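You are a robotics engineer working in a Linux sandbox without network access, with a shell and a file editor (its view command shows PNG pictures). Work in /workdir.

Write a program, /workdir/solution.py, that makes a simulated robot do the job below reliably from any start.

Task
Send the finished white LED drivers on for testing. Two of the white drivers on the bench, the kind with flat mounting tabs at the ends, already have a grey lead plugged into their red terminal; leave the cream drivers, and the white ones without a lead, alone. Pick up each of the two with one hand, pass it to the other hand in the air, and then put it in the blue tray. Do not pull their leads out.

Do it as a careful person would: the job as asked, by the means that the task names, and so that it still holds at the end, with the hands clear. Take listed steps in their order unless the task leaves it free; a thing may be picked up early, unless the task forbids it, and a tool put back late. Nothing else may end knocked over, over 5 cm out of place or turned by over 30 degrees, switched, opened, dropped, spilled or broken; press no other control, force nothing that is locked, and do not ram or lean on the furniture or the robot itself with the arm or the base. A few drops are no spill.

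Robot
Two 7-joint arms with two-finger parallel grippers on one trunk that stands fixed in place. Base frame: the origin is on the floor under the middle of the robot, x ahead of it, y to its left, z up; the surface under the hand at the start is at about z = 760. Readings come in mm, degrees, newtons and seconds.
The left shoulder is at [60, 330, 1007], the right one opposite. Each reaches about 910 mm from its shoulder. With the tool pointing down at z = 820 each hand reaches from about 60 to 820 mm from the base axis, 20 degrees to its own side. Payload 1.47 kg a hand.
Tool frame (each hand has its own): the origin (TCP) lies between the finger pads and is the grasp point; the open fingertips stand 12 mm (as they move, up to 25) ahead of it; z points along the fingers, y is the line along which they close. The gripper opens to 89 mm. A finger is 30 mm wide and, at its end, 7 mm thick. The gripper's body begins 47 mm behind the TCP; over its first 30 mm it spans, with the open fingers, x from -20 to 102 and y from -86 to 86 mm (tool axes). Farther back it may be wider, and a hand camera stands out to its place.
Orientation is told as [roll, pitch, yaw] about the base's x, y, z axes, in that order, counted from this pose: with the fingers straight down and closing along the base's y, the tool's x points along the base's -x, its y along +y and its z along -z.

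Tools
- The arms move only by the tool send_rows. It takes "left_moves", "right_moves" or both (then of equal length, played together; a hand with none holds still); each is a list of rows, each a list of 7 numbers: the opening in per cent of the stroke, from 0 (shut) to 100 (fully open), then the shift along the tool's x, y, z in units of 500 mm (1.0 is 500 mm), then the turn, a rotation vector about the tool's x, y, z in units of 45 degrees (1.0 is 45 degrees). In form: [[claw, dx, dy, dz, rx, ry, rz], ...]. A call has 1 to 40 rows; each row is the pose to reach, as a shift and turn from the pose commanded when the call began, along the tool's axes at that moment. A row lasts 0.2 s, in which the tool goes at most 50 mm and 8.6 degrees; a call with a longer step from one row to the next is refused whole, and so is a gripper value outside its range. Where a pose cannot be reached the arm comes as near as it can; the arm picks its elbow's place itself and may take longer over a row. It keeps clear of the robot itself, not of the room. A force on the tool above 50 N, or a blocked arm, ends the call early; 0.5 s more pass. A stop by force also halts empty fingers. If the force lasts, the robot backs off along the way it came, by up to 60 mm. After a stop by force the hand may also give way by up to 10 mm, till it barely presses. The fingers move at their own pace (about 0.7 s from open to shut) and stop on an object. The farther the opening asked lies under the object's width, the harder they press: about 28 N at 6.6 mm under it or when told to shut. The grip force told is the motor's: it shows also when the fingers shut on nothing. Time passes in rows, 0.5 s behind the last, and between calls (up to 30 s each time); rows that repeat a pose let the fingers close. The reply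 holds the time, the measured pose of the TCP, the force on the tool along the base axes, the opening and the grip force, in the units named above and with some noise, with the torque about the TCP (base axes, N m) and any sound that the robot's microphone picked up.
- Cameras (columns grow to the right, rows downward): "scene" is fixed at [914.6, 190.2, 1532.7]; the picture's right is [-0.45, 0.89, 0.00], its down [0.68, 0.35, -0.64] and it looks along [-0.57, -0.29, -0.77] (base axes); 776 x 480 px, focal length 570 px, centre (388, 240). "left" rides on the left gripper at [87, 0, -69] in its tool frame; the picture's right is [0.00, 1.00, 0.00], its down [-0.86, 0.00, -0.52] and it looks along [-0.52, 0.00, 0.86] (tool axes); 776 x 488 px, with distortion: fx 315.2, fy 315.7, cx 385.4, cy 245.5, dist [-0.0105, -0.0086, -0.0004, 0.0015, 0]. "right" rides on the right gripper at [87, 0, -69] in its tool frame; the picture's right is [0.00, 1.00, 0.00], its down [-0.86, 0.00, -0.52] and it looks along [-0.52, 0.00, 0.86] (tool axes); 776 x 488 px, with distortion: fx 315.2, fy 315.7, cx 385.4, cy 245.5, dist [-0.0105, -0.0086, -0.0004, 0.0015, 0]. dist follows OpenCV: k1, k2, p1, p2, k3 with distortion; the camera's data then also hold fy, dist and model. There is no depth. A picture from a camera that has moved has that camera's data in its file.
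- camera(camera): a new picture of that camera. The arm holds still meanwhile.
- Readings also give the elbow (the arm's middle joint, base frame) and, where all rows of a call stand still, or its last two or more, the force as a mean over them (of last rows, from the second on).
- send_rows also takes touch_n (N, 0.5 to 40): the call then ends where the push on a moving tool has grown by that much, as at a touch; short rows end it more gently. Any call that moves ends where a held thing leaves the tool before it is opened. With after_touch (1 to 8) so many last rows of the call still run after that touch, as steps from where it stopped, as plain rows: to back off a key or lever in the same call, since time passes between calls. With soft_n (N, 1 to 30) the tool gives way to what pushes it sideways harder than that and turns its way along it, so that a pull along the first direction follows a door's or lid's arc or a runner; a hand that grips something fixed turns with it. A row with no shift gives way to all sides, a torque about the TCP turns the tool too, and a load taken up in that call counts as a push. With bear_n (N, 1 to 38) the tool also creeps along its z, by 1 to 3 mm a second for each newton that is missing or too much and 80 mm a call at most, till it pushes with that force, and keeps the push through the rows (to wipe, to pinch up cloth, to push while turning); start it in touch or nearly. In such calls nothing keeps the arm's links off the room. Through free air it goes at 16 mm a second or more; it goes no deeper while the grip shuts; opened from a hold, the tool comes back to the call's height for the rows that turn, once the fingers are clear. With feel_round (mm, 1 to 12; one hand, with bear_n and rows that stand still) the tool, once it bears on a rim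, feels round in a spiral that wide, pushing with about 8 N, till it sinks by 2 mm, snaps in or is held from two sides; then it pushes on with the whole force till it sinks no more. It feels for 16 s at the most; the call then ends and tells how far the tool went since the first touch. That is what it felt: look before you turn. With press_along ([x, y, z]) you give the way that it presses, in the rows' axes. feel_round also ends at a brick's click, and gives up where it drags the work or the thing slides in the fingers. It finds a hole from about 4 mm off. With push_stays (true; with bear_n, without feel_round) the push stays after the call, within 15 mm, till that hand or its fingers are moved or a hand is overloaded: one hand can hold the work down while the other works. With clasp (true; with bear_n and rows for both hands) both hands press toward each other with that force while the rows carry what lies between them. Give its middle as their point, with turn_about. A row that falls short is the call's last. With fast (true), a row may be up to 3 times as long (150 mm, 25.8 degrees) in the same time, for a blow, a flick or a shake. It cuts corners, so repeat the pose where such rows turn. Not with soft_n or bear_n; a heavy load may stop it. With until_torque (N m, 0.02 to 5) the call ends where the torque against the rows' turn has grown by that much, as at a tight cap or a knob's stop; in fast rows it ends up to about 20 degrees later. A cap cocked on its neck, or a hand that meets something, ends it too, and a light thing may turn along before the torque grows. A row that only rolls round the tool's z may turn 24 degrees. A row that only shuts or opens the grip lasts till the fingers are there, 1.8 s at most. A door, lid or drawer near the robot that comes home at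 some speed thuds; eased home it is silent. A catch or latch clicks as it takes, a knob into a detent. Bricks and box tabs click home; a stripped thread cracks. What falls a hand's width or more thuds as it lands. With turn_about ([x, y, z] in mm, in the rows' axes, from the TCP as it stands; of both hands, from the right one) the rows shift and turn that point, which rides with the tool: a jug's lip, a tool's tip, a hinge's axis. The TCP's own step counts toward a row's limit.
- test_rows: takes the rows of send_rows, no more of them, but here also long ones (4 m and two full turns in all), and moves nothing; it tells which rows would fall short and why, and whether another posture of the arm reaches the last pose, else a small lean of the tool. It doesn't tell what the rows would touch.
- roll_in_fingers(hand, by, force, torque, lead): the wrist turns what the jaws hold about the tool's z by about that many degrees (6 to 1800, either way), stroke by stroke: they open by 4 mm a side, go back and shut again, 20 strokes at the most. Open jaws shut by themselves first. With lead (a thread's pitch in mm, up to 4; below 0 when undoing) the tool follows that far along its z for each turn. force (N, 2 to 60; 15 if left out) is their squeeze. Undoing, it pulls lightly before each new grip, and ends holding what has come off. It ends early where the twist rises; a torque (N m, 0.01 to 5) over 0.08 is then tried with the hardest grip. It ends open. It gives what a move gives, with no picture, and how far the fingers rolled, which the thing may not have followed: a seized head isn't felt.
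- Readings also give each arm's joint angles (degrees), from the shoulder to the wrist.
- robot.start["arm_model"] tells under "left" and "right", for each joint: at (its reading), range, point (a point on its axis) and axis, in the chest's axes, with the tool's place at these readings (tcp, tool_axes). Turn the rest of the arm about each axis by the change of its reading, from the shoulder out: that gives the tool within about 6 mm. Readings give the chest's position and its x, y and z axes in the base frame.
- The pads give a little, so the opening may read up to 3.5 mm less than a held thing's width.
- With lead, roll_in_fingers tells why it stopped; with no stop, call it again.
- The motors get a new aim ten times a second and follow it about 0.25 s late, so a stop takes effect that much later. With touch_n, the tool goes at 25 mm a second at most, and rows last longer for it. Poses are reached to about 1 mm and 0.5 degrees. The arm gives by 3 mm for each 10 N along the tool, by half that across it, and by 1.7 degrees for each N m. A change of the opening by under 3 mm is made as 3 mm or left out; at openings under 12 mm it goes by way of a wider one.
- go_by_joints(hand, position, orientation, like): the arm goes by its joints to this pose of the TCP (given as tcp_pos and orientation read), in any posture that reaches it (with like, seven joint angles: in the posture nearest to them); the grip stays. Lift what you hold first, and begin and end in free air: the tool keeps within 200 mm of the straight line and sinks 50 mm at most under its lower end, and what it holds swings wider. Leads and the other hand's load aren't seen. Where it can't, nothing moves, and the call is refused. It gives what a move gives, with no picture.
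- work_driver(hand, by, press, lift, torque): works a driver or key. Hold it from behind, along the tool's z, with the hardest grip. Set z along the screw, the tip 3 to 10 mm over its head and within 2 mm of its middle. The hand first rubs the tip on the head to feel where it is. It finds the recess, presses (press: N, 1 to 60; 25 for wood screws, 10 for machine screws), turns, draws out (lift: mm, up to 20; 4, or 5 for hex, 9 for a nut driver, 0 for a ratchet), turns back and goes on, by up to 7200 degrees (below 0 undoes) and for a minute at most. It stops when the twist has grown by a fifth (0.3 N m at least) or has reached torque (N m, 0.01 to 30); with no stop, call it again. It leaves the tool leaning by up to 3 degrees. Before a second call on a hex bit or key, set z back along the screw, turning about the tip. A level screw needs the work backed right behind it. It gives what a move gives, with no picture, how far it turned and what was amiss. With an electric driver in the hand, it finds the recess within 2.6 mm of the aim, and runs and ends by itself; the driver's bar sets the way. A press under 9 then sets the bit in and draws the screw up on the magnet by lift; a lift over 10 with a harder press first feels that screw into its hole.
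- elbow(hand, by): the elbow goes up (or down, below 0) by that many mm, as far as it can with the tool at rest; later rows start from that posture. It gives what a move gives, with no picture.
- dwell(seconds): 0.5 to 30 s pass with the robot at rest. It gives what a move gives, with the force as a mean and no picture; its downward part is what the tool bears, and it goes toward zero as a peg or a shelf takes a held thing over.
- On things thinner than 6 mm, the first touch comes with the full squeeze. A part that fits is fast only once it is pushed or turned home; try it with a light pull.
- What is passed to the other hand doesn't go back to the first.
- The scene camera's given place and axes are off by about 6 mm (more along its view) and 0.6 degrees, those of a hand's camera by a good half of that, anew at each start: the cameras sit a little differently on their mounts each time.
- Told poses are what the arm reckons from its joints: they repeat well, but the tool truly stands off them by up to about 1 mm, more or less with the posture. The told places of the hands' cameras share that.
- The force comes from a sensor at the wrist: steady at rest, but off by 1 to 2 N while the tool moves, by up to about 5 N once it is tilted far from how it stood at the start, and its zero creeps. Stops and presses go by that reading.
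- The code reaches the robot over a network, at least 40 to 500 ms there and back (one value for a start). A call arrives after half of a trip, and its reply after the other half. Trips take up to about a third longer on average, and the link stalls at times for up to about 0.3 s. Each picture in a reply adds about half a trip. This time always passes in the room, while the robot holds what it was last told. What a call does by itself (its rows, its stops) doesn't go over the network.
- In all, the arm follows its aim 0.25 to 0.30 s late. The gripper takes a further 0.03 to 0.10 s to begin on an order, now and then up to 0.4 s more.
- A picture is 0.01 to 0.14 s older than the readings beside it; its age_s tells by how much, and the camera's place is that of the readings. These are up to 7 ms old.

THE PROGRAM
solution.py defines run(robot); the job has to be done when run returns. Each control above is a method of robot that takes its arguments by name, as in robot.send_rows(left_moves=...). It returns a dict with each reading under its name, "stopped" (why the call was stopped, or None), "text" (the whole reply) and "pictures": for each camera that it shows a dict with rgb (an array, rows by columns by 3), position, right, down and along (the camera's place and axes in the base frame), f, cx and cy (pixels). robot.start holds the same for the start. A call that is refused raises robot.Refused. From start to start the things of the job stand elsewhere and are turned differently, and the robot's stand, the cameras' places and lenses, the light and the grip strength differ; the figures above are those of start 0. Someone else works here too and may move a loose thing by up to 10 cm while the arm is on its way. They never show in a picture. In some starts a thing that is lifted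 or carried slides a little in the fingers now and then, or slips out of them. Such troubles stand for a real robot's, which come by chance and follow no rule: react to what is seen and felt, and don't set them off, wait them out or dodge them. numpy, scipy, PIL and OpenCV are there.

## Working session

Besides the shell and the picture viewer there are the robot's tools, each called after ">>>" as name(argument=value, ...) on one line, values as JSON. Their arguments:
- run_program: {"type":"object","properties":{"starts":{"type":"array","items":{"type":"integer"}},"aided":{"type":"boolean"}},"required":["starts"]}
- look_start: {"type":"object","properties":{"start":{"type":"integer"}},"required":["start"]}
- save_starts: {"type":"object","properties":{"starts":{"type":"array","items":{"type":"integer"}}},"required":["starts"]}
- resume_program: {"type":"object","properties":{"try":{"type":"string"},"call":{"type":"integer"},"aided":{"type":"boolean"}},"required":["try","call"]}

Start 0 reads:
time: 0.0
left_tcp_pos: [385.4, 68.1, 1059.0]
left_orientation: [0.0, 0.0, 0.0]
left_force: [0.0, 0.0, 0.0]
left_moment: [0.0, 0.0, 0.0]
left_gripper_width: 88.7
left_grasp_force: 0.1
left_joint angles: [40.0, -11.9, -1.0, 114.5, -0.2, 77.5, -141.0]
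left_elbow: [54.0, 336.9, 1305.1]
right_tcp_pos: [431.3, -249.5, 1027.9]
right_orientation: [0.3, 0.0, -0.4]
right_force: [0.0, 0.0, 0.0]
right_moment: [0.0, 0.0, 0.0]
right_gripper_width: 88.7
right_grasp_force: 0.0
right_joint angles: [91.3, -47.3, -57.0, 123.4, -37.9, 87.5, -132.8]
right_elbow: [108.0, -525.0, 1227.0]
chest position: [0.1, -0.0, 1007.1]
chest axes: [[1.0, -0.0002, 0.0], [0.0002, 1.0, 0.0], [0.0, 0.0, 1.0]]
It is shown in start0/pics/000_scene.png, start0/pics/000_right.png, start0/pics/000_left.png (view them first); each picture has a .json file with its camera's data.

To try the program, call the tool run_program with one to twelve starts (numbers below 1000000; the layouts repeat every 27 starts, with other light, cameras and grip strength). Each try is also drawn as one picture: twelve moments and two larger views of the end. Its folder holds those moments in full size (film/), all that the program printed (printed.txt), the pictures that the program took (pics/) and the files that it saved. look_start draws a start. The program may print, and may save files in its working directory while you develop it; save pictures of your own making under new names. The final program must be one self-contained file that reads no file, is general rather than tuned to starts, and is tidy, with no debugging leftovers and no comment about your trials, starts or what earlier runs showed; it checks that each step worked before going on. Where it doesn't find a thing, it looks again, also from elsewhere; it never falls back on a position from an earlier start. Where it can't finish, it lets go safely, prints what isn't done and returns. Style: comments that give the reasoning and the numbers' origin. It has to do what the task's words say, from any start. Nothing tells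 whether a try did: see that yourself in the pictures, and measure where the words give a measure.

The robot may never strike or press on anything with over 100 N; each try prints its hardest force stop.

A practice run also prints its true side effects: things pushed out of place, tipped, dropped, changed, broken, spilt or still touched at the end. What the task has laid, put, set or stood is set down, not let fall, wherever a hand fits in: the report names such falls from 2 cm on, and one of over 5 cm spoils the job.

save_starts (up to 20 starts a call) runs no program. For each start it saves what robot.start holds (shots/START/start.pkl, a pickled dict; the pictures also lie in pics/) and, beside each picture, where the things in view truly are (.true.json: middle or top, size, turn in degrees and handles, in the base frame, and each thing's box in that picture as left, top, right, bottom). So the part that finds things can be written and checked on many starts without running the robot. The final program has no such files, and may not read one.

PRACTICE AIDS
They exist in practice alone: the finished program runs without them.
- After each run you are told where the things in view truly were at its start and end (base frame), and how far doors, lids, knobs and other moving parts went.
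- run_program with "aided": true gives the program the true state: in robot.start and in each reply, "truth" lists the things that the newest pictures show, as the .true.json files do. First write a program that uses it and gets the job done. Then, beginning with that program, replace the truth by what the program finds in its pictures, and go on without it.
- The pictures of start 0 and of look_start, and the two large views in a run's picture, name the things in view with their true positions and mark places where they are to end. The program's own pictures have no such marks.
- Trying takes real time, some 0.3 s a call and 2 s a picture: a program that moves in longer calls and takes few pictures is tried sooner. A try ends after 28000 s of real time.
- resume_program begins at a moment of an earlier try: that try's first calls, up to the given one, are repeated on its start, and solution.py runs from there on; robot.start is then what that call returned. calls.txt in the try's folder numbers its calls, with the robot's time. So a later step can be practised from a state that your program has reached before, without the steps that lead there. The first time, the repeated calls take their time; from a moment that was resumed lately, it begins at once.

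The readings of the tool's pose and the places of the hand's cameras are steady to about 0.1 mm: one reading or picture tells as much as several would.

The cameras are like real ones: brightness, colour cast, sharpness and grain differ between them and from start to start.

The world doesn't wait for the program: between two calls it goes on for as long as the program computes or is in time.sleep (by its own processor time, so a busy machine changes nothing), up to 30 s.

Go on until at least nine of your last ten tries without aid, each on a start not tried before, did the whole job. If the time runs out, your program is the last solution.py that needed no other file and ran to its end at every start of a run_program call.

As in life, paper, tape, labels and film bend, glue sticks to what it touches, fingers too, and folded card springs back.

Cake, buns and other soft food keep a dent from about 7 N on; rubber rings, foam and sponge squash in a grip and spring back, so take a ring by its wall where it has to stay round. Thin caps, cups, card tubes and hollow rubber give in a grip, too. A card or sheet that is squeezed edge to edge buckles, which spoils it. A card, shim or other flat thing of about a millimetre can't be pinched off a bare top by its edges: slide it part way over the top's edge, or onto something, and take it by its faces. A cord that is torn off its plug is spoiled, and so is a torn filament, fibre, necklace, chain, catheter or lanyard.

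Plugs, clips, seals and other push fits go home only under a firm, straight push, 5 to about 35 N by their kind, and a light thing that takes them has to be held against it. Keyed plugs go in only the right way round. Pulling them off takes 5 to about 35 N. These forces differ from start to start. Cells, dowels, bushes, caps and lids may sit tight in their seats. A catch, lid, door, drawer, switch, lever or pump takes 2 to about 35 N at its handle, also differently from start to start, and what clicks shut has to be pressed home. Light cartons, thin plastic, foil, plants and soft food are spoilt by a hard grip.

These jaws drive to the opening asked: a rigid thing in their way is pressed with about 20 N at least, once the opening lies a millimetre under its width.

```bash
cd /workdir && ls -laR . | head -50 && cat start0/pics/*.json; nproc; free -g; python3 -c "import cv2, scipy, numpy; print(cv2.__version__, scipy.__version__, numpy.__version__)"; pip list 2>/dev/null
```

```text
.:
total 16
drwxr-xr-x  4 agent agent 4096 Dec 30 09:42 .
drwxr-xr-x 22 root  root  4096 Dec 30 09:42 ..
drwxr-xr-x  2 agent agent 4096 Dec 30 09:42 pics
drwxr-xr-x  3 agent agent 4096 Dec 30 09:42 start0

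./pics:
total 8
drwxr-xr-x 2 agent agent 4096 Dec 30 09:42 .
drwxr-xr-x 4 agent agent 4096 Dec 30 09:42 ..

./start0:
total 12
drwxr-xr-x 3 agent agent 4096 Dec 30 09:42 .
drwxr-xr-x 4 agent agent 4096 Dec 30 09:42 ..
drwxr-xr-x 2 agent agent 4096 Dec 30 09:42 pics

./start0/pics:
total 1656
drwxr-xr-x 2 agent agent   4096 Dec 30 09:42 .
drwxr-xr-x 3 agent agent   4096 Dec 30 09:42 ..
-rw-r--r-- 1 agent agent    268 Jan  1  1970 000_left.json
-rw-r--r-- 1 agent agent 599719 Jan  1  1970 000_left.png
-rw-r--r-- 1 agent agent    274 Jan  1  1970 000_right.json
-rw-r--r-- 1 agent agent 556691 Jan  1  1970 000_right.png
-rw-r--r-- 1 agent agent    195 Jan  1  1970 000_scene.json
-rw-r--r-- 1 agent agent 514068 Jan  1  1970 000_scene.png
{"position": [299.3, 69.1, 1128.8], "right": [0.0008, 1.0, 0.0005], "down": [0.8566, -0.001, 0.5158], "along": [0.5158, 0.0, -0.8566], "f": 315.2, "cx": 385.4, "cy": 245.5, "fy": 315.7, "dist": [-0.0105, -0.0086, -0.0004, 0.0015, 0], "model": "radial", "age_s": 0.026}{"position": [343.9, -249.2, 1097.4], "right": [0.0074, 1.0, 0.0066], "down": [0.8564, -0.0097, 0.5163], "along": [0.5163, 0.0018, -0.8564], "f": 315.2, "cx": 385.4, "cy": 245.5, "fy": 315.7, "dist": [-0.0105, -0.0086, -0.0004, 0.0015, 0], "model": "radial", "age_s": 0.034}{"position": [914.6, 190.2, 1532.7], "right": [-0.4513, 0.8924, 0.0], "down": [0.684, 0.3459, -0.6422], "along": [-0.5731, -0.2898, -0.7665], "f": 569.8, "cx": 388.0, "cy": 240.0, "age_s": 0.034}2
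               total        used        free      shared  buff/cache   available
Mem:               3           0           3           0           0           3
Swap:              0           0           0
4.12.0 1.16.1 2.3.5
```

View /workdir/start0/pics/000_scene.png

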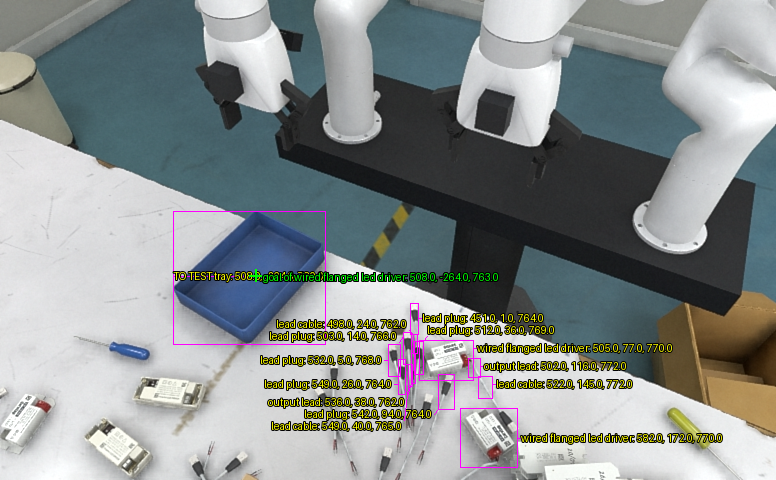

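View /workdir/start0/pics/000_right.png

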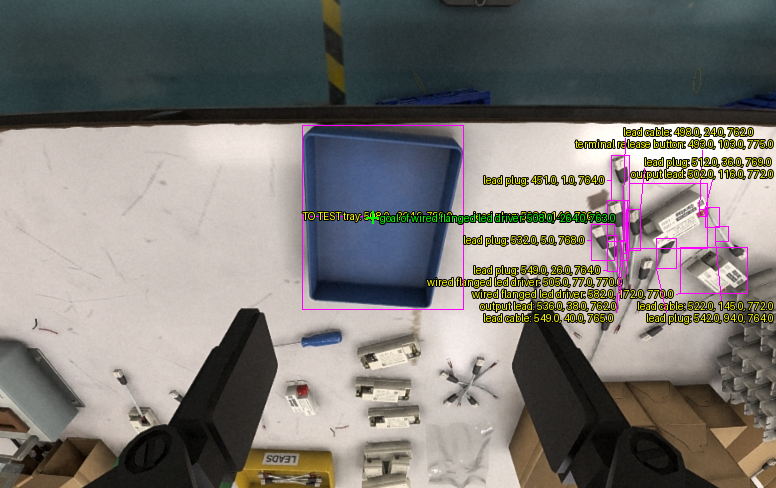

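View /workdir/start0/pics/000_left.png

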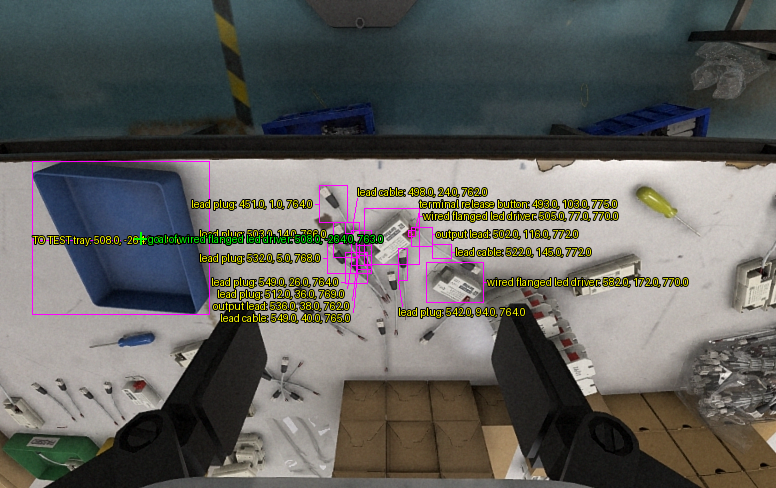

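>>> save_starts(starts=[0,1,2,3,4,5,6,7,8,9,10,11,12,13,14,15,16,17,18,19])

```text
shots/0: start.pkl, pics/000_scene.true.json, pics/000_right.true.json, pics/000_left.true.json
shots/1: start.pkl, pics/000_scene.true.json, pics/000_right.true.json, pics/000_left.true.json
shots/2: start.pkl, pics/000_scene.true.json, pics/000_right.true.json, pics/000_left.true.json
shots/3: start.pkl, pics/000_scene.true.json, pics/000_right.true.json, pics/000_left.true.json
shots/4: start.pkl, pics/000_scene.true.json, pics/000_right.true.json, pics/000_left.true.json
shots/5: start.pkl, pics/000_scene.true.json, pics/000_right.true.json, pics/000_left.true.json
shots/6: start.pkl, pics/000_scene.true.json, pics/000_right.true.json, pics/000_left.true.json
shots/7: start.pkl, pics/000_scene.true.json, pics/000_right.true.json, pics/000_left.true.json
shots/8: start.pkl, pics/000_scene.true.json, pics/000_right.true.json, pics/000_left.true.json
shots/9: start.pkl, pics/000_scene.true.json, pics/000_right.true.json, pics/000_left.true.json
shots/10: start.pkl, pics/000_scene.true.json, pics/000_right.true.json, pics/000_left.true.json
shots/11: start.pkl, pics/000_scene.true.json, pics/000_right.true.json, pics/000_left.true.json
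shots/12: start.pkl, pics/000_scene.true.json, pics/000_right.true.json, pics/000_left.true.json
shots/13: start.pkl, pics/000_scene.true.json, pics/000_right.true.json, pics/000_left.true.json
shots/14: start.pkl, pics/000_scene.true.json, pics/000_right.true.json, pics/000_left.true.json
shots/15: start.pkl, pics/000_scene.true.json, pics/000_right.true.json, pics/000_left.true.json
shots/16: start.pkl, pics/000_scene.true.json, pics/000_right.true.json, pics/000_left.true.json
shots/17: start.pkl, pics/000_scene.true.json, pics/000_right.true.json, pics/000_left.true.json
shots/18: start.pkl, pics/000_scene.true.json, pics/000_right.true.json, pics/000_left.true.json
shots/19: start.pkl, pics/000_scene.true.json, pics/000_right.true.json, pics/000_left.true.json
```

```bash
cd /workdir && ls shots/0 shots/0/pics && cat shots/0/pics/000_scene.true.json && echo && python3 -c "
import pickle
s=pickle.load(open('shots/0/start.pkl','rb'))
for k,v in s.items():
    if k=='pictures':
        for c,p in v.items(): print(c,{kk:(vv if kk!='rgb' else vv.shape) for kk,vv in p.items()})
    else: print(k,v)
"
```

```text
shots/0:
pics
start.pkl

shots/0/pics:
000_left.json
000_left.png
000_left.true.json
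000_right.json
000_right.png
000_right.true.json
000_scene.json
000_scene.png
000_scene.true.json
{"time_s": 0.0, "things": [{"name": "wired flanged led driver", "centre": [505.0, 77.0, 770.0], "size": [37.0, 21.0, 80.0], "yaw": -137.0, "tilt": 90, "foot_top_z": [760.0, 781.0], "box": [419, 340, 473, 380]}, {"name": "tray wired", "top": [508.0, -264.0, 763.0], "size": [188.0, 138.0], "yaw": -5.0}, {"name": "wired flanged led driver", "centre": [582.0, 172.0, 770.0], "size": [37.0, 21.0, 80.0], "yaw": 147.0, "tilt": 90, "foot_top_z": [760.0, 781.0], "box": [460, 408, 517, 467]}, {"name": "TO TEST tray", "centre": [508.0, -264.0, 780.0], "size": [200.0, 150.0, 40.0], "yaw": -5.0, "tilt": 0, "foot_top_z": [760.0, 800.0], "box": [173, 211, 325, 344]}, {"name": "terminal release button", "centre": [493.0, 103.0, 775.0], "moves": "slides", "axis": [0.0, 0.0, -1.0], "now": -0.0, "shut_open": [0.0, 2.0]}, {"name": "lead plug", "centre": [451.0, 1.0, 764.0], "moves": "turns", "axis": [0.39, -0.92, 0.0], "pivot": [483.0, 18.0, 763.0], "now": -0.7, "shut_open": [0.0, 75.0], "box": [410, 303, 418, 334]}, {"name": "output lead", "centre": [502.0, 116.0, 772.0], "size": [38.0, 9.0, 16.0], "yaw": -137.0, "tilt": 90, "foot_top_z": [767.0, 777.0], "box": [468, 358, 480, 377]}, {"name": "lead plug", "centre": [512.0, 36.0, 769.0], "moves": "turns", "axis": [0.32, -0.79, 0.52], "pivot": [545.0, 49.0, 769.0], "now": -1.4, "shut_open": [0.0, 75.0], "box": [414, 341, 423, 374]}, {"name": "lead cable", "centre": [498.0, 24.0, 762.0], "moves": "turns", "axis": [0.35, -0.94, 0.0], "pivot": [514.0, 30.0, 762.0], "now": -0.6, "shut_open": [0.0, 75.0], "box": [413, 334, 417, 353]}, {"name": "lead plug", "centre": [503.0, 14.0, 766.0], "moves": "turns", "axis": [0.49, -0.87, 0.0], "pivot": [534.0, 32.0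, 766.0], "now": -0.2, "shut_open": [0.0, 75.0], "box": [403, 332, 411, 364]}, {"name": "lead cable", "centre": [522.0, 145.0, 772.0], "moves": "turns", "axis": [-0.76, 0.65, 0.0], "pivot": [512.0, 131.0, 774.0], "now": 1.6, "shut_open": [0.0, 75.0], "box": [478, 376, 492, 398]}, {"name": "lead plug", "centre": [532.0, 5.0, 768.0], "moves": "turns", "axis": [0.65, -0.73, -0.21], "pivot": [560.0, 27.0, 769.0], "now": -0.5, "shut_open": [0.0, 75.0], "box": [388, 344, 400, 376]}, {"name": "output lead", "centre": [536.0, 38.0, 762.0], "size": [5.0, 4.0, 50.0], "yaw": -68.0, "tilt": 89, "foot_top_z": [760.0, 764.0], "box": [411, 353, 415, 383]}, {"name": "lead plug", "centre": [542.0, 94.0, 764.0], "moves": "turns", "axis": [0.09, -1.0, 0.0], "pivot": [578.0, 98.0, 763.0], "now": -0.9, "shut_open": [0.0, 75.0], "box": [438, 374, 454, 409]}, {"name": "lead cable", "centre": [549.0, 40.0, 765.0], "moves": "turns", "axis": [0.49, -0.87, 0.0], "pivot": [564.0, 48.0, 764.0], "now": -0.2, "shut_open": [0.0, 75.0], "box": [408, 364, 412, 386]}, {"name": "lead plug", "centre": [549.0, 26.0, 764.0], "moves": "turns", "axis": [0.44, -0.9, 0.0], "pivot": [581.0, 42.0, 763.0], "now": 0.0, "shut_open": [0.0, 75.0], "box": [398, 359, 405, 394]}]}
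stopped None
text time: 0.0
left_tcp_pos: [385.4, 68.1, 1059.0]
left_orientation: [0.0, 0.0, 0.0]
left_force: [0.0, 0.0, 0.0]
left_moment: [0.0, 0.0, 0.0]
left_gripper_width: 88.7
left_grasp_force: 0.1
left_joint angles: [40.0, -11.9, -1.0, 114.5, -0.2, 77.5, -141.0]
left_elbow: [54.0, 336.9, 1305.1]
right_tcp_pos: [431.3, -249.5, 1027.9]
right_orientation: [0.3, 0.0, -0.4]
right_force: [0.0, 0.0, 0.0]
right_moment: [0.0, 0.0, 0.0]
right_gripper_width: 88.7
right_grasp_force: 0.0
right_joint angles: [91.3, -47.3, -57.0, 123.4, -37.9, 87.5, -132.8]
right_elbow: [108.0, -525.0, 1227.0]
chest position: [0.1, -0.0, 1007.1]
chest axes: [[1.0, -0.0002, 0.0], [0.0002, 1.0, 0.0], [0.0, 0.0, 1.0]]
time 0.0
left_tcp_pos [385.4, 68.1, 1059.0]
left_orientation [0.0, 0.0, 0.0]
left_force [0.0, 0.0, 0.0]
left_moment [0.0, 0.0, 0.0]
left_gripper_width 88.7
left_grasp_force 0.1
left_joint angles [40.0, -11.9, -1.0, 114.5, -0.2, 77.5, -141.0]
left_elbow [54.0, 336.9, 1305.1]
right_tcp_pos [431.3, -249.5, 1027.9]
right_orientation [0.3, 0.0, -0.4]
right_force [0.0, 0.0, 0.0]
right_moment [0.0, 0.0, 0.0]
right_gripper_width 88.7
right_grasp_force 0.0
right_joint angles [91.3, -47.3, -57.0, 123.4, -37.9, 87.5, -132.8]
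right_elbow [108.0, -525.0, 1227.0]
chest position [0.1, -0.0, 1007.1]
chest axes [[1.0, -0.0002, 0.0], [0.0002, 1.0, 0.0], [0.0, 0.0, 1.0]]
scene {'position': array([ 914.6,  190.2, 1532.7]), 'right': array([-0.4513,  0.8924,  0.    ]), 'down': array([ 0.684 ,  0.3459, -0.6422]), 'along': array([-0.5731, -0.2898, -0.7665]), 'f': 569.8, 'cx': 388.0, 'cy': 240.0, 'age_s': 0.034, 'rgb': (480, 776, 3)}
right {'position': array([ 343.9, -249.2, 1097.4]), 'right': array([0.0074, 1.    , 0.0066]), 'down': array([ 0.8564, -0.0097,  0.5163]), 'along': array([ 0.5163,  0.0018, -0.8564]), 'f': 315.2, 'cx': 385.4, 'cy': 245.5, 'fy': 315.7, 'dist': array([-0.0105, -0.0086, -0.0004,  0.0015,  0.    ]), 'model': 'radial', 'age_s': 0.034, 'rgb': (488, 776, 3)}
left {'position': array([ 299.3,   69.1, 1128.8]), 'right': array([8.e-04, 1.e+00, 5.e-04]), 'down': array([ 0.8566, -0.001 ,  0.5158]), 'along': array([ 0.5158,  0.    , -0.8566]), 'f': 315.2, 'cx': 385.4, 'cy': 245.5, 'fy': 315.7, 'dist': array([-0.0105, -0.0086, -0.0004,  0.0015,  0.    ]), 'model': 'radial', 'age_s': 0.026, 'rgb': (488, 776, 3)}
arm_model {'left': {'at': [39.96, -11.93, -1.01, 114.47, -0.21, 77.48, -141.02], 'range': [[-175.0, 175.0], [-116.0, 118.0], [-175.0, 175.0], [-3.0, 181.0], [-175.0, 175.0], [-95.0, 178.0], [-175.0, 175.0]], 'point': [[60.0, 330.0, 0.0], [60.0, 330.0, 0.0], [13.6, 368.9, 286.7], [53.5, 336.6, 297.5], [326.5, 115.8, 298.8], [326.5, 115.8, 298.8], [385.6, 68.0, 201.8]], 'axis': [[0.0, 0.0, -1.0], [0.6422, 0.7665, 0.0], [0.1585, -0.1328, -0.9784], [0.6289, 0.7775, -0.0036], [-0.7585, 0.6145, 0.217], [0.6295, 0.777, -0.0001], [0.0002, 0.0, 1.0]], 'slides': [False, False, False, False, False, False, False], 'tcp': [385.5, 68.0, 52.0], 'tool_axes': [[-1.0, 0.0006, 0.0002], [0.0006, 1.0, 0.0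], [-0.0002, 0.0, -1.0]]}, 'right': {'at': [91.33, -47.32, -57.03, 123.36, -37.89, 87.52, -132.8], 'range': [[-175.0, 175.0], [-116.0, 118.0], [-175.0, 175.0], [-3.0, 181.0], [-175.0, 175.0], [-95.0, 178.0], [-175.0, 175.0]], 'point': [[60.0, -330.0, 0.0], [60.0, -330.0, 0.0], [65.0, -545.3, 198.6], [108.6, -525.0, 219.6], [379.3, -306.5, 267.3], [379.3, -306.5, 267.3], [431.4, -250.5, 170.7]], 'axis': [[0.0, 0.0, 1.0], [-0.9997, -0.0231, 0.0], [0.017, -0.735, 0.6779], [-0.5573, 0.5559, 0.6167], [0.684, 0.7285, -0.0386], [-0.7289, 0.6846, 0.0038], [0.0004, 0.006, -1.0]], 'slides': [False, False, False, False, False, False, False], 'tcp': [431.4, -249.6, 20.9], 'tool_axes': [[-1.0, 0.0071, -0.0003], [0.0071, 1.0, 0.006], [0.0004, 0.006, -1.0]]}}
```

>>> save_starts(starts=[20,21,22,23,24,25,26])

```text
shots/20: start.pkl, pics/000_scene.true.json, pics/000_right.true.json, pics/000_left.true.json
shots/21: start.pkl, pics/000_scene.true.json, pics/000_right.true.json, pics/000_left.true.json
shots/22: start.pkl, pics/000_scene.true.json, pics/000_right.true.json, pics/000_left.true.json
shots/23: start.pkl, pics/000_scene.true.json, pics/000_right.true.json, pics/000_left.true.json
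shots/24: start.pkl, pics/000_scene.true.json, pics/000_right.true.json, pics/000_left.true.json
shots/25: start.pkl, pics/000_scene.true.json, pics/000_right.true.json, pics/000_left.true.json
shots/26: start.pkl, pics/000_scene.true.json, pics/000_right.true.json, pics/000_left.true.json
```

```bash
cd /workdir && mkdir -p dev && cat > dev/mont.py <<'E'
import pickle, numpy as np, cv2, sys
def load(i): return pickle.load(open(f'/workdir/shots/{i}/start.pkl','rb'))
if __name__=='__main__':
  for cam in ['scene','left','right']:
    for g in range(0,27,6):
        ims=[]
        for i in range(g,min(g+6,27)):
            im=load(i)['pictures'][cam]['rgb'][:,:,::-1].copy()
            cv2.putText(im,str(i),(5,25),0,0.9,(0,0,255),2); ims.append(im)
        while len(ims)<6: ims.append(ims[0]*0)
        cv2.imwrite(f'/workdir/dev/m_{cam}_{g}.jpg',np.vstack([np.hstack(ims[k:k+2]) for k in (0,2,4)]),[1,92])
E
python3 dev/mont.py; python3 - <<'E'
import json,pickle
for i in range(27):
    s=pickle.load(open(f'/workdir/shots/{i}/start.pkl','rb'))
    th={}
    for c in ['scene','left','right']:
        for t in json.load(open(f'/workdir/shots/{i}/pics/000_{c}.true.json'))['things']:
            if 'moves' in t or t['name'] in('output lead','tray wired'): continue
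            th[(t['name'],tuple(t.get('centre',[])))]=t
    print(i,s['left_tcp_pos'],s['right_tcp_pos'],s['pictures']['scene']['position'])
    for k,t in th.items(): print('    ',k,t.get('size'),t.get('yaw'),t.get('tilt'),t.get('foot_top_z'))
E
```

```text
0 [385.4, 68.1, 1059.0] [431.3, -249.5, 1027.9] [ 914.6  190.2 1532.7]
     ('wired flanged led driver', (505.0, 77.0, 770.0)) [37.0, 21.0, 80.0] -137.0 90 [760.0, 781.0]
     ('wired flanged led driver', (582.0, 172.0, 770.0)) [37.0, 21.0, 80.0] 147.0 90 [760.0, 781.0]
     ('TO TEST tray', (508.0, -264.0, 780.0)) [200.0, 150.0, 40.0] -5.0 0 [760.0, 800.0]
1 [478.7, 269.2, 1004.1] [427.3, -178.1, 1056.0] [ 672.6  550.9 1472.7]
     ('wired flanged led driver', (555.0, 127.0, 770.0)) [37.0, 21.0, 80.0] -137.0 90 [760.0, 781.0]
     ('wired flanged led driver', (632.0, 222.0, 770.0)) [37.0, 21.0, 80.0] 147.0 90 [760.0, 781.0]
     ('flanged led driver', (655.0, 302.0, 833.0)) [37.0, 21.0, 80.0] 27.0 90 [822.0, 843.0]
     ('flanged led driver', (684.0, 335.0, 874.0)) [37.0, 21.0, 80.0] 30.0 90 [864.0, 885.0]
     ('flanged led driver', (653.0, 305.0, 812.0)) [37.0, 21.0, 80.0] 28.0 90 [802.0, 822.0]
     ('flanged led driver', (683.0, 337.0, 853.0)) [37.0, 21.0, 80.0] 30.0 90 [843.0, 864.0]
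     ('flanged led driver', (683.0, 336.0, 833.0)) [37.0, 21.0, 80.0] 30.0 90 [822.0, 843.0]
     ('flanged led driver', (654.0, 303.0, 791.0)) [37.0, 21.0, 80.0] 28.0 90 [781.0, 802.0]
     ('flanged led driver', (720.0, 350.0, 874.0)) [37.0, 21.0, 80.0] 30.0 90 [864.0, 885.0]
     ('flanged led driver', (682.0, 338.0, 812.0)) [37.0, 21.0, 80.0] 31.0 90 [801.0, 822.0]
2 [477.8, 273.5, 999.2] [433.9, -159.2, 1061.9] [ 900.  -115.7 1538.4]
     ('wired flanged led driver', (505.0, 127.0, 770.0)) [37.0, 21.0, 80.0] -137.0 90 [760.0, 781.0]
     ('wired flanged led driver', (582.0, 222.0, 770.0)) [37.0, 21.0, 80.0] 147.0 90 [760.0, 781.0]
     ('flanged led driver', (634.0, 335.0, 874.0)) [37.0, 21.0, 80.0] 30.0 90 [864.0, 885.0]
     ('flanged led driver', (605.0, 302.0, 833.0)) [37.0, 21.0, 80.0] 27.0 90 [822.0, 843.0]
     ('flanged led driver', (633.0, 337.0, 853.0)) [37.0, 21.0, 80.0] 30.0 90 [843.0, 864.0]
     ('flanged led driver', (603.0, 305.0, 812.0)) [37.0, 21.0, 80.0] 28.0 90 [802.0, 822.0]
     ('flanged led driver', (633.0, 336.0, 833.0)) [37.0, 21.0, 80.0] 30.0 90 [822.0, 843.0]
     ('flanged led driver', (670.0, 350.0, 874.0)) [37.0, 21.0, 80.0] 30.0 90 [864.0, 885.0]
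     ('flanged led driver', (604.0, 303.0, 791.0)) [37.0, 21.0, 80.0] 28.0 90 [781.0, 802.0]
     ('flanged led driver', (632.0, 338.0, 812.0)) [37.0, 21.0, 80.0] 31.0 90 [801.0, 822.0]
     ('flanged led driver', (668.0, 353.0, 853.0)) [37.0, 21.0, 80.0] 29.0 90 [843.0, 864.0]
3 [439.1, 145.7, 1013.1] [369.5, -130.0, 1077.7] [ 984.4 -351.1 1442.7]
     ('wired flanged led driver', (455.0, 127.0, 770.0)) [37.0, 21.0, 80.0] -137.0 90 [760.0, 781.0]
     ('wired flanged led driver', (532.0, 222.0, 770.0)) [37.0, 21.0, 80.0] 147.0 90 [760.0, 781.0]
     ('flanged led driver', (555.0, 302.0, 833.0)) [37.0, 21.0, 80.0] 27.0 90 [822.0, 843.0]
4 [433.7, 162.4, 1006.4] [416.2, -201.3, 1026.3] [ 806.8  305.6 1608.2]
     ('wired flanged led driver', (505.0, 127.0, 770.0)) [37.0, 21.0, 80.0] -137.0 90 [760.0, 781.0]
     ('wired flanged led driver', (582.0, 222.0, 770.0)) [37.0, 21.0, 80.0] 147.0 90 [760.0, 781.0]
5 [381.8, 88.9, 1079.9] [404.0, -225.6, 1036.2] [ 772.3  481.7 1476.1]
     ('wired flanged led driver', (505.0, 127.0, 770.0)) [37.0, 21.0, 80.0] -137.0 90 [760.0, 781.0]
     ('wired flanged led driver', (582.0, 222.0, 770.0)) [37.0, 21.0, 80.0] 147.0 90 [760.0, 781.0]
     ('TO TEST tray', (475.0, -333.0, 780.0)) [200.0, 150.0, 40.0] 69.0 0 [760.0, 800.0]
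6 [431.9, 164.8, 1000.4] [386.5, -254.6, 1086.2] [ 873.6  177.7 1553.3]
     ('wired flanged led driver', (505.0, 77.0, 770.0)) [37.0, 21.0, 80.0] -137.0 90 [760.0, 781.0]
     ('wired flanged led driver', (582.0, 172.0, 770.0)) [37.0, 21.0, 80.0] 147.0 90 [760.0, 781.0]
     ('flanged led driver', (605.0, 252.0, 833.0)) [37.0, 21.0, 80.0] 27.0 90 [822.0, 843.0]
     ('flanged led driver', (634.0, 285.0, 874.0)) [37.0, 21.0, 80.0] 30.0 90 [864.0, 885.0]
     ('flanged led driver', (603.0, 255.0, 812.0)) [37.0, 21.0, 80.0] 28.0 90 [802.0, 822.0]
     ('flanged led driver', (633.0, 287.0, 853.0)) [37.0, 21.0, 80.0] 30.0 90 [843.0, 864.0]
     ('flanged led driver', (604.0, 253.0, 791.0)) [37.0, 21.0, 80.0] 28.0 90 [781.0, 802.0]
7 [611.4, 236.6, 986.1] [440.9, -213.3, 1065.4] [ 1474.2 -1007.9  1815.3]
     ('wired flanged led driver', (555.0, 127.0, 770.0)) [37.0, 21.0, 80.0] -137.0 90 [760.0, 781.0]
     ('wired flanged led driver', (632.0, 222.0, 770.0)) [37.0, 21.0, 80.0] 147.0 90 [760.0, 781.0]
     ('flanged led driver', (684.0, 335.0, 874.0)) [37.0, 21.0, 80.0] 30.0 90 [864.0, 885.0]
     ('flanged led driver', (655.0, 302.0, 833.0)) [37.0, 21.0, 80.0] 27.0 90 [822.0, 843.0]
     ('flanged led driver', (683.0, 337.0, 853.0)) [37.0, 21.0, 80.0] 30.0 90 [843.0, 864.0]
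     ('flanged led driver', (653.0, 305.0, 812.0)) [37.0, 21.0, 80.0] 28.0 90 [802.0, 822.0]
     ('flanged led driver', (720.0, 350.0, 874.0)) [37.0, 21.0, 80.0] 30.0 90 [864.0, 885.0]
     ('flanged led driver', (683.0, 336.0, 833.0)) [37.0, 21.0, 80.0] 30.0 90 [822.0, 843.0]
     ('flanged led driver', (718.0, 353.0, 853.0)) [37.0, 21.0, 80.0] 29.0 90 [843.0, 864.0]
     ('flanged led driver', (654.0, 303.0, 791.0)) [37.0, 21.0, 80.0] 28.0 90 [781.0, 802.0]
     ('flanged led driver', (682.0, 338.0, 812.0)) [37.0, 21.0, 80.0] 31.0 90 [801.0, 822.0]
     ('flanged led driver', (716.0, 356.0, 833.0)) [37.0, 21.0, 80.0] 29.0 90 [822.0, 843.0]
8 [445.3, 125.4, 992.7] [380.8, -262.4, 1085.5] [ 756.7  529.1 1384.5]
     ('wired flanged led driver', (505.0, 77.0, 770.0)) [37.0, 21.0, 80.0] -137.0 90 [760.0, 781.0]
     ('wired flanged led driver', (582.0, 172.0, 770.0)) [37.0, 21.0, 80.0] 147.0 90 [760.0, 781.0]
     ('flanged led driver', (605.0, 252.0, 833.0)) [37.0, 21.0, 80.0] 27.0 90 [822.0, 843.0]
9 [469.5, 234.0, 1002.2] [431.6, -167.1, 1064.4] [1300.3 -223.4 1668.5]
     ('wired flanged led driver', (555.0, 127.0, 770.0)) [37.0, 21.0, 80.0] -137.0 90 [760.0, 781.0]
     ('wired flanged led driver', (632.0, 222.0, 770.0)) [37.0, 21.0, 80.0] 147.0 90 [760.0, 781.0]
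     ('flanged led driver', (655.0, 302.0, 833.0)) [37.0, 21.0, 80.0] 27.0 90 [822.0, 843.0]
     ('flanged led driver', (684.0, 335.0, 874.0)) [37.0, 21.0, 80.0] 30.0 90 [864.0, 885.0]
     ('flanged led driver', (653.0, 305.0, 812.0)) [37.0, 21.0, 80.0] 28.0 90 [802.0, 822.0]
     ('flanged led driver', (683.0, 337.0, 853.0)) [37.0, 21.0, 80.0] 30.0 90 [843.0, 864.0]
     ('flanged led driver', (654.0, 303.0, 791.0)) [37.0, 21.0, 80.0] 28.0 90 [781.0, 802.0]
     ('flanged led driver', (683.0, 336.0, 833.0)) [37.0, 21.0, 80.0] 30.0 90 [822.0, 843.0]
10 [432.8, 163.8, 1061.1] [438.2, -151.0, 998.7] [ 977.5 -298.9 1363.5]
     ('wired flanged led driver', (455.0, 127.0, 770.0)) [37.0, 21.0, 80.0] -137.0 90 [760.0, 781.0]
     ('wired flanged led driver', (532.0, 222.0, 770.0)) [37.0, 21.0, 80.0] 147.0 90 [760.0, 781.0]
     ('TO TEST tray', (426.0, -195.0, 780.0)) [200.0, 150.0, 40.0] -96.0 0 [760.0, 800.0]
     ('flanged led driver', (555.0, 302.0, 833.0)) [37.0, 21.0, 80.0] 27.0 90 [822.0, 843.0]
     ('flanged led driver', (584.0, 335.0, 874.0)) [37.0, 21.0, 80.0] 30.0 90 [864.0, 885.0]
     ('flanged led driver', (583.0, 337.0, 853.0)) [37.0, 21.0, 80.0] 30.0 90 [843.0, 864.0]
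     ('flanged led driver', (553.0, 305.0, 812.0)) [37.0, 21.0, 80.0] 28.0 90 [802.0, 822.0]
11 [421.6, 327.0, 1071.6] [380.5, -92.8, 1077.7] [ 800.8 -461.4 1365.6]
     ('wired flanged led driver', (455.0, 177.0, 770.0)) [37.0, 21.0, 80.0] -137.0 90 [760.0, 781.0]
     ('wired flanged led driver', (532.0, 272.0, 770.0)) [37.0, 21.0, 80.0] 147.0 90 [760.0, 781.0]
     ('flanged led driver', (584.0, 385.0, 874.0)) [37.0, 21.0, 80.0] 30.0 90 [864.0, 885.0]
     ('flanged led driver', (555.0, 352.0, 833.0)) [37.0, 21.0, 80.0] 27.0 90 [822.0, 843.0]
     ('flanged led driver', (583.0, 387.0, 853.0)) [37.0, 21.0, 80.0] 30.0 90 [843.0, 864.0]
     ('flanged led driver', (620.0, 400.0, 874.0)) [37.0, 21.0, 80.0] 30.0 90 [864.0, 885.0]
     ('flanged led driver', (553.0, 355.0, 812.0)) [37.0, 21.0, 80.0] 28.0 90 [802.0, 822.0]
     ('flanged led driver', (583.0, 386.0, 833.0)) [37.0, 21.0, 80.0] 30.0 90 [822.0, 843.0]
     ('flanged led driver', (618.0, 403.0, 853.0)) [37.0, 21.0, 80.0] 29.0 90 [843.0, 864.0]
     ('flanged led driver', (554.0, 353.0, 791.0)) [37.0, 21.0, 80.0] 28.0 90 [781.0, 802.0]
     ('flanged led driver', (582.0, 388.0, 812.0)) [37.0, 21.0, 80.0] 31.0 90 [801.0, 822.0]
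     ('TO TEST tray', (456.0, -89.0, 780.0)) [200.0, 150.0, 40.0] 110.0 0 [760.0, 800.0]
     ('flanged led driver', (616.0, 406.0, 833.0)) [37.0, 21.0, 80.0] 29.0 90 [822.0, 843.0]
12 [454.6, 85.3, 1044.6] [494.1, -319.7, 993.1] [1027.4  291.  1435.7]
     ('wired flanged led driver', (455.0, 127.0, 770.0)) [37.0, 21.0, 80.0] -137.0 90 [760.0, 781.0]
     ('wired flanged led driver', (532.0, 222.0, 770.0)) [37.0, 21.0, 80.0] 147.0 90 [760.0, 781.0]
     ('TO TEST tray', (477.0, -384.0, 780.0)) [200.0, 150.0, 40.0] 135.0 0 [760.0, 800.0]
     ('terminal screwdriver', (660.0, -332.0, 768.0)) [126.0, 18.0, 16.0] -78.0 0 [760.0, 776.0]
13 [459.4, 53.3, 1005.3] [426.5, -321.0, 1045.4] [1101.5  671.  1673. ]
     ('wired flanged led driver', (505.0, 127.0, 770.0)) [37.0, 21.0, 80.0] -137.0 90 [760.0, 781.0]
     ('wired flanged led driver', (582.0, 222.0, 770.0)) [37.0, 21.0, 80.0] 147.0 90 [760.0, 781.0]
14 [444.4, 131.9, 996.1] [524.6, -241.8, 979.1] [1089.   -33.9 1395.5]
     ('wired flanged led driver', (505.0, 77.0, 770.0)) [37.0, 21.0, 80.0] -137.0 90 [760.0, 781.0]
     ('wired flanged led driver', (582.0, 172.0, 770.0)) [37.0, 21.0, 80.0] 147.0 90 [760.0, 781.0]
     ('TO TEST tray', (508.0, -193.0, 780.0)) [200.0, 150.0, 40.0] 151.0 0 [760.0, 800.0]
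     ('flanged led driver', (605.0, 252.0, 833.0)) [37.0, 21.0, 80.0] 27.0 90 [822.0, 843.0]
15 [468.6, 256.7, 989.7] [448.3, -113.9, 995.7] [1073.5  158.5 1842. ]
     ('wired flanged led driver', (455.0, 177.0, 770.0)) [37.0, 21.0, 80.0] -137.0 90 [760.0, 781.0]
     ('wired flanged led driver', (532.0, 272.0, 770.0)) [37.0, 21.0, 80.0] 147.0 90 [760.0, 781.0]
     ('flanged led driver', (555.0, 352.0, 833.0)) [37.0, 21.0, 80.0] 27.0 90 [822.0, 843.0]
     ('flanged led driver', (584.0, 385.0, 874.0)) [37.0, 21.0, 80.0] 30.0 90 [864.0, 885.0]
     ('flanged led driver', (553.0, 355.0, 812.0)) [37.0, 21.0, 80.0] 28.0 90 [802.0, 822.0]
     ('flanged led driver', (583.0, 387.0, 853.0)) [37.0, 21.0, 80.0] 30.0 90 [843.0, 864.0]
     ('TO TEST tray', (446.0, -85.0, 780.0)) [200.0, 150.0, 40.0] -45.0 0 [760.0, 800.0]
     ('flanged led driver', (583.0, 386.0, 833.0)) [37.0, 21.0, 80.0] 30.0 90 [822.0, 843.0]
     ('flanged led driver', (554.0, 353.0, 791.0)) [37.0, 21.0, 80.0] 28.0 90 [781.0, 802.0]
16 [437.0, 153.7, 1040.4] [404.6, -224.8, 1068.2] [ 829.7  635.9 1354.4]
     ('wired flanged led driver', (555.0, 177.0, 770.0)) [37.0, 21.0, 80.0] -137.0 90 [760.0, 781.0]
     ('wired flanged led driver', (632.0, 272.0, 770.0)) [37.0, 21.0, 80.0] 147.0 90 [760.0, 781.0]
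17 [426.0, 179.1, 1023.7] [384.3, -258.8, 1087.0] [ 704.6 -918.  1728.9]
     ('wired flanged led driver', (505.0, 127.0, 770.0)) [37.0, 21.0, 80.0] -137.0 90 [760.0, 781.0]
     ('wired flanged led driver', (582.0, 222.0, 770.0)) [37.0, 21.0, 80.0] 147.0 90 [760.0, 781.0]
     ('flanged led driver', (605.0, 302.0, 833.0)) [37.0, 21.0, 80.0] 27.0 90 [822.0, 843.0]
     ('flanged led driver', (634.0, 335.0, 874.0)) [37.0, 21.0, 80.0] 30.0 90 [864.0, 885.0]
18 [408.9, 215.9, 1085.9] [383.6, -80.2, 1081.5] [ 946.3 -217.3 1524.2]
     ('wired flanged led driver', (505.0, 177.0, 770.0)) [37.0, 21.0, 80.0] -137.0 90 [760.0, 781.0]
     ('wired flanged led driver', (582.0, 272.0, 770.0)) [37.0, 21.0, 80.0] 147.0 90 [760.0, 781.0]
     ('flanged led driver', (605.0, 352.0, 833.0)) [37.0, 21.0, 80.0] 27.0 90 [822.0, 843.0]
     ('TO TEST tray', (528.0, -139.0, 780.0)) [200.0, 150.0, 40.0] 108.0 0 [760.0, 800.0]
     ('flanged led driver', (634.0, 385.0, 874.0)) [37.0, 21.0, 80.0] 30.0 90 [864.0, 885.0]
19 [437.8, 149.4, 1007.0] [439.4, -256.4, 1021.7] [ 849.4  455.1 1353.5]
     ('wired flanged led driver', (505.0, 77.0, 770.0)) [37.0, 21.0, 80.0] -137.0 90 [760.0, 781.0]
     ('wired flanged led driver', (582.0, 172.0, 770.0)) [37.0, 21.0, 80.0] 147.0 90 [760.0, 781.0]
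     ('TO TEST tray', (471.0, -223.0, 780.0)) [200.0, 150.0, 40.0] -79.0 0 [760.0, 800.0]
     ('flanged led driver', (605.0, 252.0, 833.0)) [37.0, 21.0, 80.0] 27.0 90 [822.0, 843.0]
     ('flanged led driver', (634.0, 285.0, 874.0)) [37.0, 21.0, 80.0] 30.0 90 [864.0, 885.0]
     ('flanged led driver', (603.0, 255.0, 812.0)) [37.0, 21.0, 80.0] 28.0 90 [802.0, 822.0]
     ('flanged led driver', (633.0, 287.0, 853.0)) [37.0, 21.0, 80.0] 30.0 90 [843.0, 864.0]
20 [425.9, 181.2, 1078.1] [442.2, -136.9, 984.2] [1156.9 -565.  1611.2]
     ('wired flanged led driver', (505.0, 177.0, 770.0)) [37.0, 21.0, 80.0] -137.0 90 [760.0, 781.0]
     ('wired flanged led driver', (582.0, 272.0, 770.0)) [37.0, 21.0, 80.0] 147.0 90 [760.0, 781.0]
     ('TO TEST tray', (461.0, -190.0, 780.0)) [200.0, 150.0, 40.0] -95.0 0 [760.0, 800.0]
21 [365.9, 138.0, 1085.0] [469.9, -190.9, 994.9] [ 692.1 -540.4 1601.3]
     ('wired flanged led driver', (555.0, 177.0, 770.0)) [37.0, 21.0, 80.0] -137.0 90 [760.0, 781.0]
     ('wired flanged led driver', (632.0, 272.0, 770.0)) [37.0, 21.0, 80.0] 147.0 90 [760.0, 781.0]
     ('TO TEST tray', (567.0, -272.0, 780.0)) [200.0, 150.0, 40.0] -20.0 0 [760.0, 800.0]
     ('terminal screwdriver', (760.0, -282.0, 768.0)) [126.0, 18.0, 16.0] -78.0 0 [760.0, 776.0]
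     ('led driver', (780.0, -150.0, 770.0)) [35.0, 21.0, 92.0] 20.0 90 [760.0, 781.0]
22 [413.2, 208.5, 1076.7] [432.2, -164.9, 1072.6] [1026.9 -215.1 1474.8]
     ('wired flanged led driver', (505.0, 127.0, 770.0)) [37.0, 21.0, 80.0] -137.0 90 [760.0, 781.0]
     ('wired flanged led driver', (582.0, 222.0, 770.0)) [37.0, 21.0, 80.0] 147.0 90 [760.0, 781.0]
     ('flanged led driver', (605.0, 302.0, 833.0)) [37.0, 21.0, 80.0] 27.0 90 [822.0, 843.0]
     ('flanged led driver', (634.0, 335.0, 874.0)) [37.0, 21.0, 80.0] 30.0 90 [864.0, 885.0]
     ('flanged led driver', (633.0, 337.0, 853.0)) [37.0, 21.0, 80.0] 30.0 90 [843.0, 864.0]
     ('flanged led driver', (603.0, 305.0, 812.0)) [37.0, 21.0, 80.0] 28.0 90 [802.0, 822.0]
     ('TO TEST tray', (602.0, -156.0, 780.0)) [200.0, 150.0, 40.0] 90.0 0 [760.0, 800.0]
     ('flanged led driver', (633.0, 336.0, 833.0)) [37.0, 21.0, 80.0] 30.0 90 [822.0, 843.0]
23 [456.8, 74.0, 1015.7] [464.1, -301.8, 1029.0] [ 978.7  119.4 1493.5]
     ('wired flanged led driver', (505.0, 77.0, 770.0)) [37.0, 21.0, 80.0] -137.0 90 [760.0, 781.0]
     ('wired flanged led driver', (582.0, 172.0, 770.0)) [37.0, 21.0, 80.0] 147.0 90 [760.0, 781.0]
     ('TO TEST tray', (473.0, -314.0, 780.0)) [200.0, 150.0, 40.0] -94.0 0 [760.0, 800.0]
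24 [444.7, 245.8, 1081.7] [446.4, -121.2, 1008.1] [ 950.3   53.8 1509.7]
     ('wired flanged led driver', (505.0, 177.0, 770.0)) [37.0, 21.0, 80.0] -137.0 90 [760.0, 781.0]
     ('wired flanged led driver', (582.0, 272.0, 770.0)) [37.0, 21.0, 80.0] 147.0 90 [760.0, 781.0]
     ('TO TEST tray', (498.0, -64.0, 780.0)) [200.0, 150.0, 40.0] -103.0 0 [760.0, 800.0]
     ('flanged led driver', (634.0, 385.0, 874.0)) [37.0, 21.0, 80.0] 30.0 90 [864.0, 885.0]
     ('flanged led driver', (605.0, 352.0, 833.0)) [37.0, 21.0, 80.0] 27.0 90 [822.0, 843.0]
     ('flanged led driver', (633.0, 387.0, 853.0)) [37.0, 21.0, 80.0] 30.0 90 [843.0, 864.0]
     ('flanged led driver', (603.0, 355.0, 812.0)) [37.0, 21.0, 80.0] 28.0 90 [802.0, 822.0]
25 [478.0, 331.6, 988.1] [451.4, -103.6, 983.3] [ 893.3 -120.2 1594.3]
     ('wired flanged led driver', (505.0, 177.0, 770.0)) [37.0, 21.0, 80.0] -137.0 90 [760.0, 781.0]
     ('wired flanged led driver', (582.0, 272.0, 770.0)) [37.0, 21.0, 80.0] 147.0 90 [760.0, 781.0]
     ('flanged led driver', (634.0, 385.0, 874.0)) [37.0, 21.0, 80.0] 30.0 90 [864.0, 885.0]
     ('flanged led driver', (605.0, 352.0, 833.0)) [37.0, 21.0, 80.0] 27.0 90 [822.0, 843.0]
     ('flanged led driver', (633.0, 387.0, 853.0)) [37.0, 21.0, 80.0] 30.0 90 [843.0, 864.0]
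     ('flanged led driver', (603.0, 355.0, 812.0)) [37.0, 21.0, 80.0] 28.0 90 [802.0, 822.0]
     ('flanged led driver', (633.0, 386.0, 833.0)) [37.0, 21.0, 80.0] 30.0 90 [822.0, 843.0]
     ('flanged led driver', (670.0, 400.0, 874.0)) [37.0, 21.0, 80.0] 30.0 90 [864.0, 885.0]
     ('flanged led driver', (604.0, 353.0, 791.0)) [37.0, 21.0, 80.0] 28.0 90 [781.0, 802.0]
     ('flanged led driver', (632.0, 388.0, 812.0)) [37.0, 21.0, 80.0] 31.0 90 [801.0, 822.0]
     ('TO TEST tray', (564.0, -83.0, 780.0)) [200.0, 150.0, 40.0] -161.0 0 [760.0, 800.0]
     ('flanged led driver', (668.0, 403.0, 853.0)) [37.0, 21.0, 80.0] 29.0 90 [843.0, 864.0]
26 [440.9, 140.2, 1031.7] [509.2, -295.1, 991.3] [ 937.1  475.2 1347.9]
     ('wired flanged led driver', (555.0, 77.0, 770.0)) [37.0, 21.0, 80.0] -137.0 90 [760.0, 781.0]
     ('wired flanged led driver', (632.0, 172.0, 770.0)) [37.0, 21.0, 80.0] 147.0 90 [760.0, 781.0]
     ('TO TEST tray', (562.0, -188.0, 780.0)) [200.0, 150.0, 40.0] -153.0 0 [760.0, 800.0]
     ('flanged led driver', (655.0, 252.0, 833.0)) [37.0, 21.0, 80.0] 27.0 90 [822.0, 843.0]
     ('flanged led driver', (684.0, 285.0, 874.0)) [37.0, 21.0, 80.0] 30.0 90 [864.0, 885.0]
```

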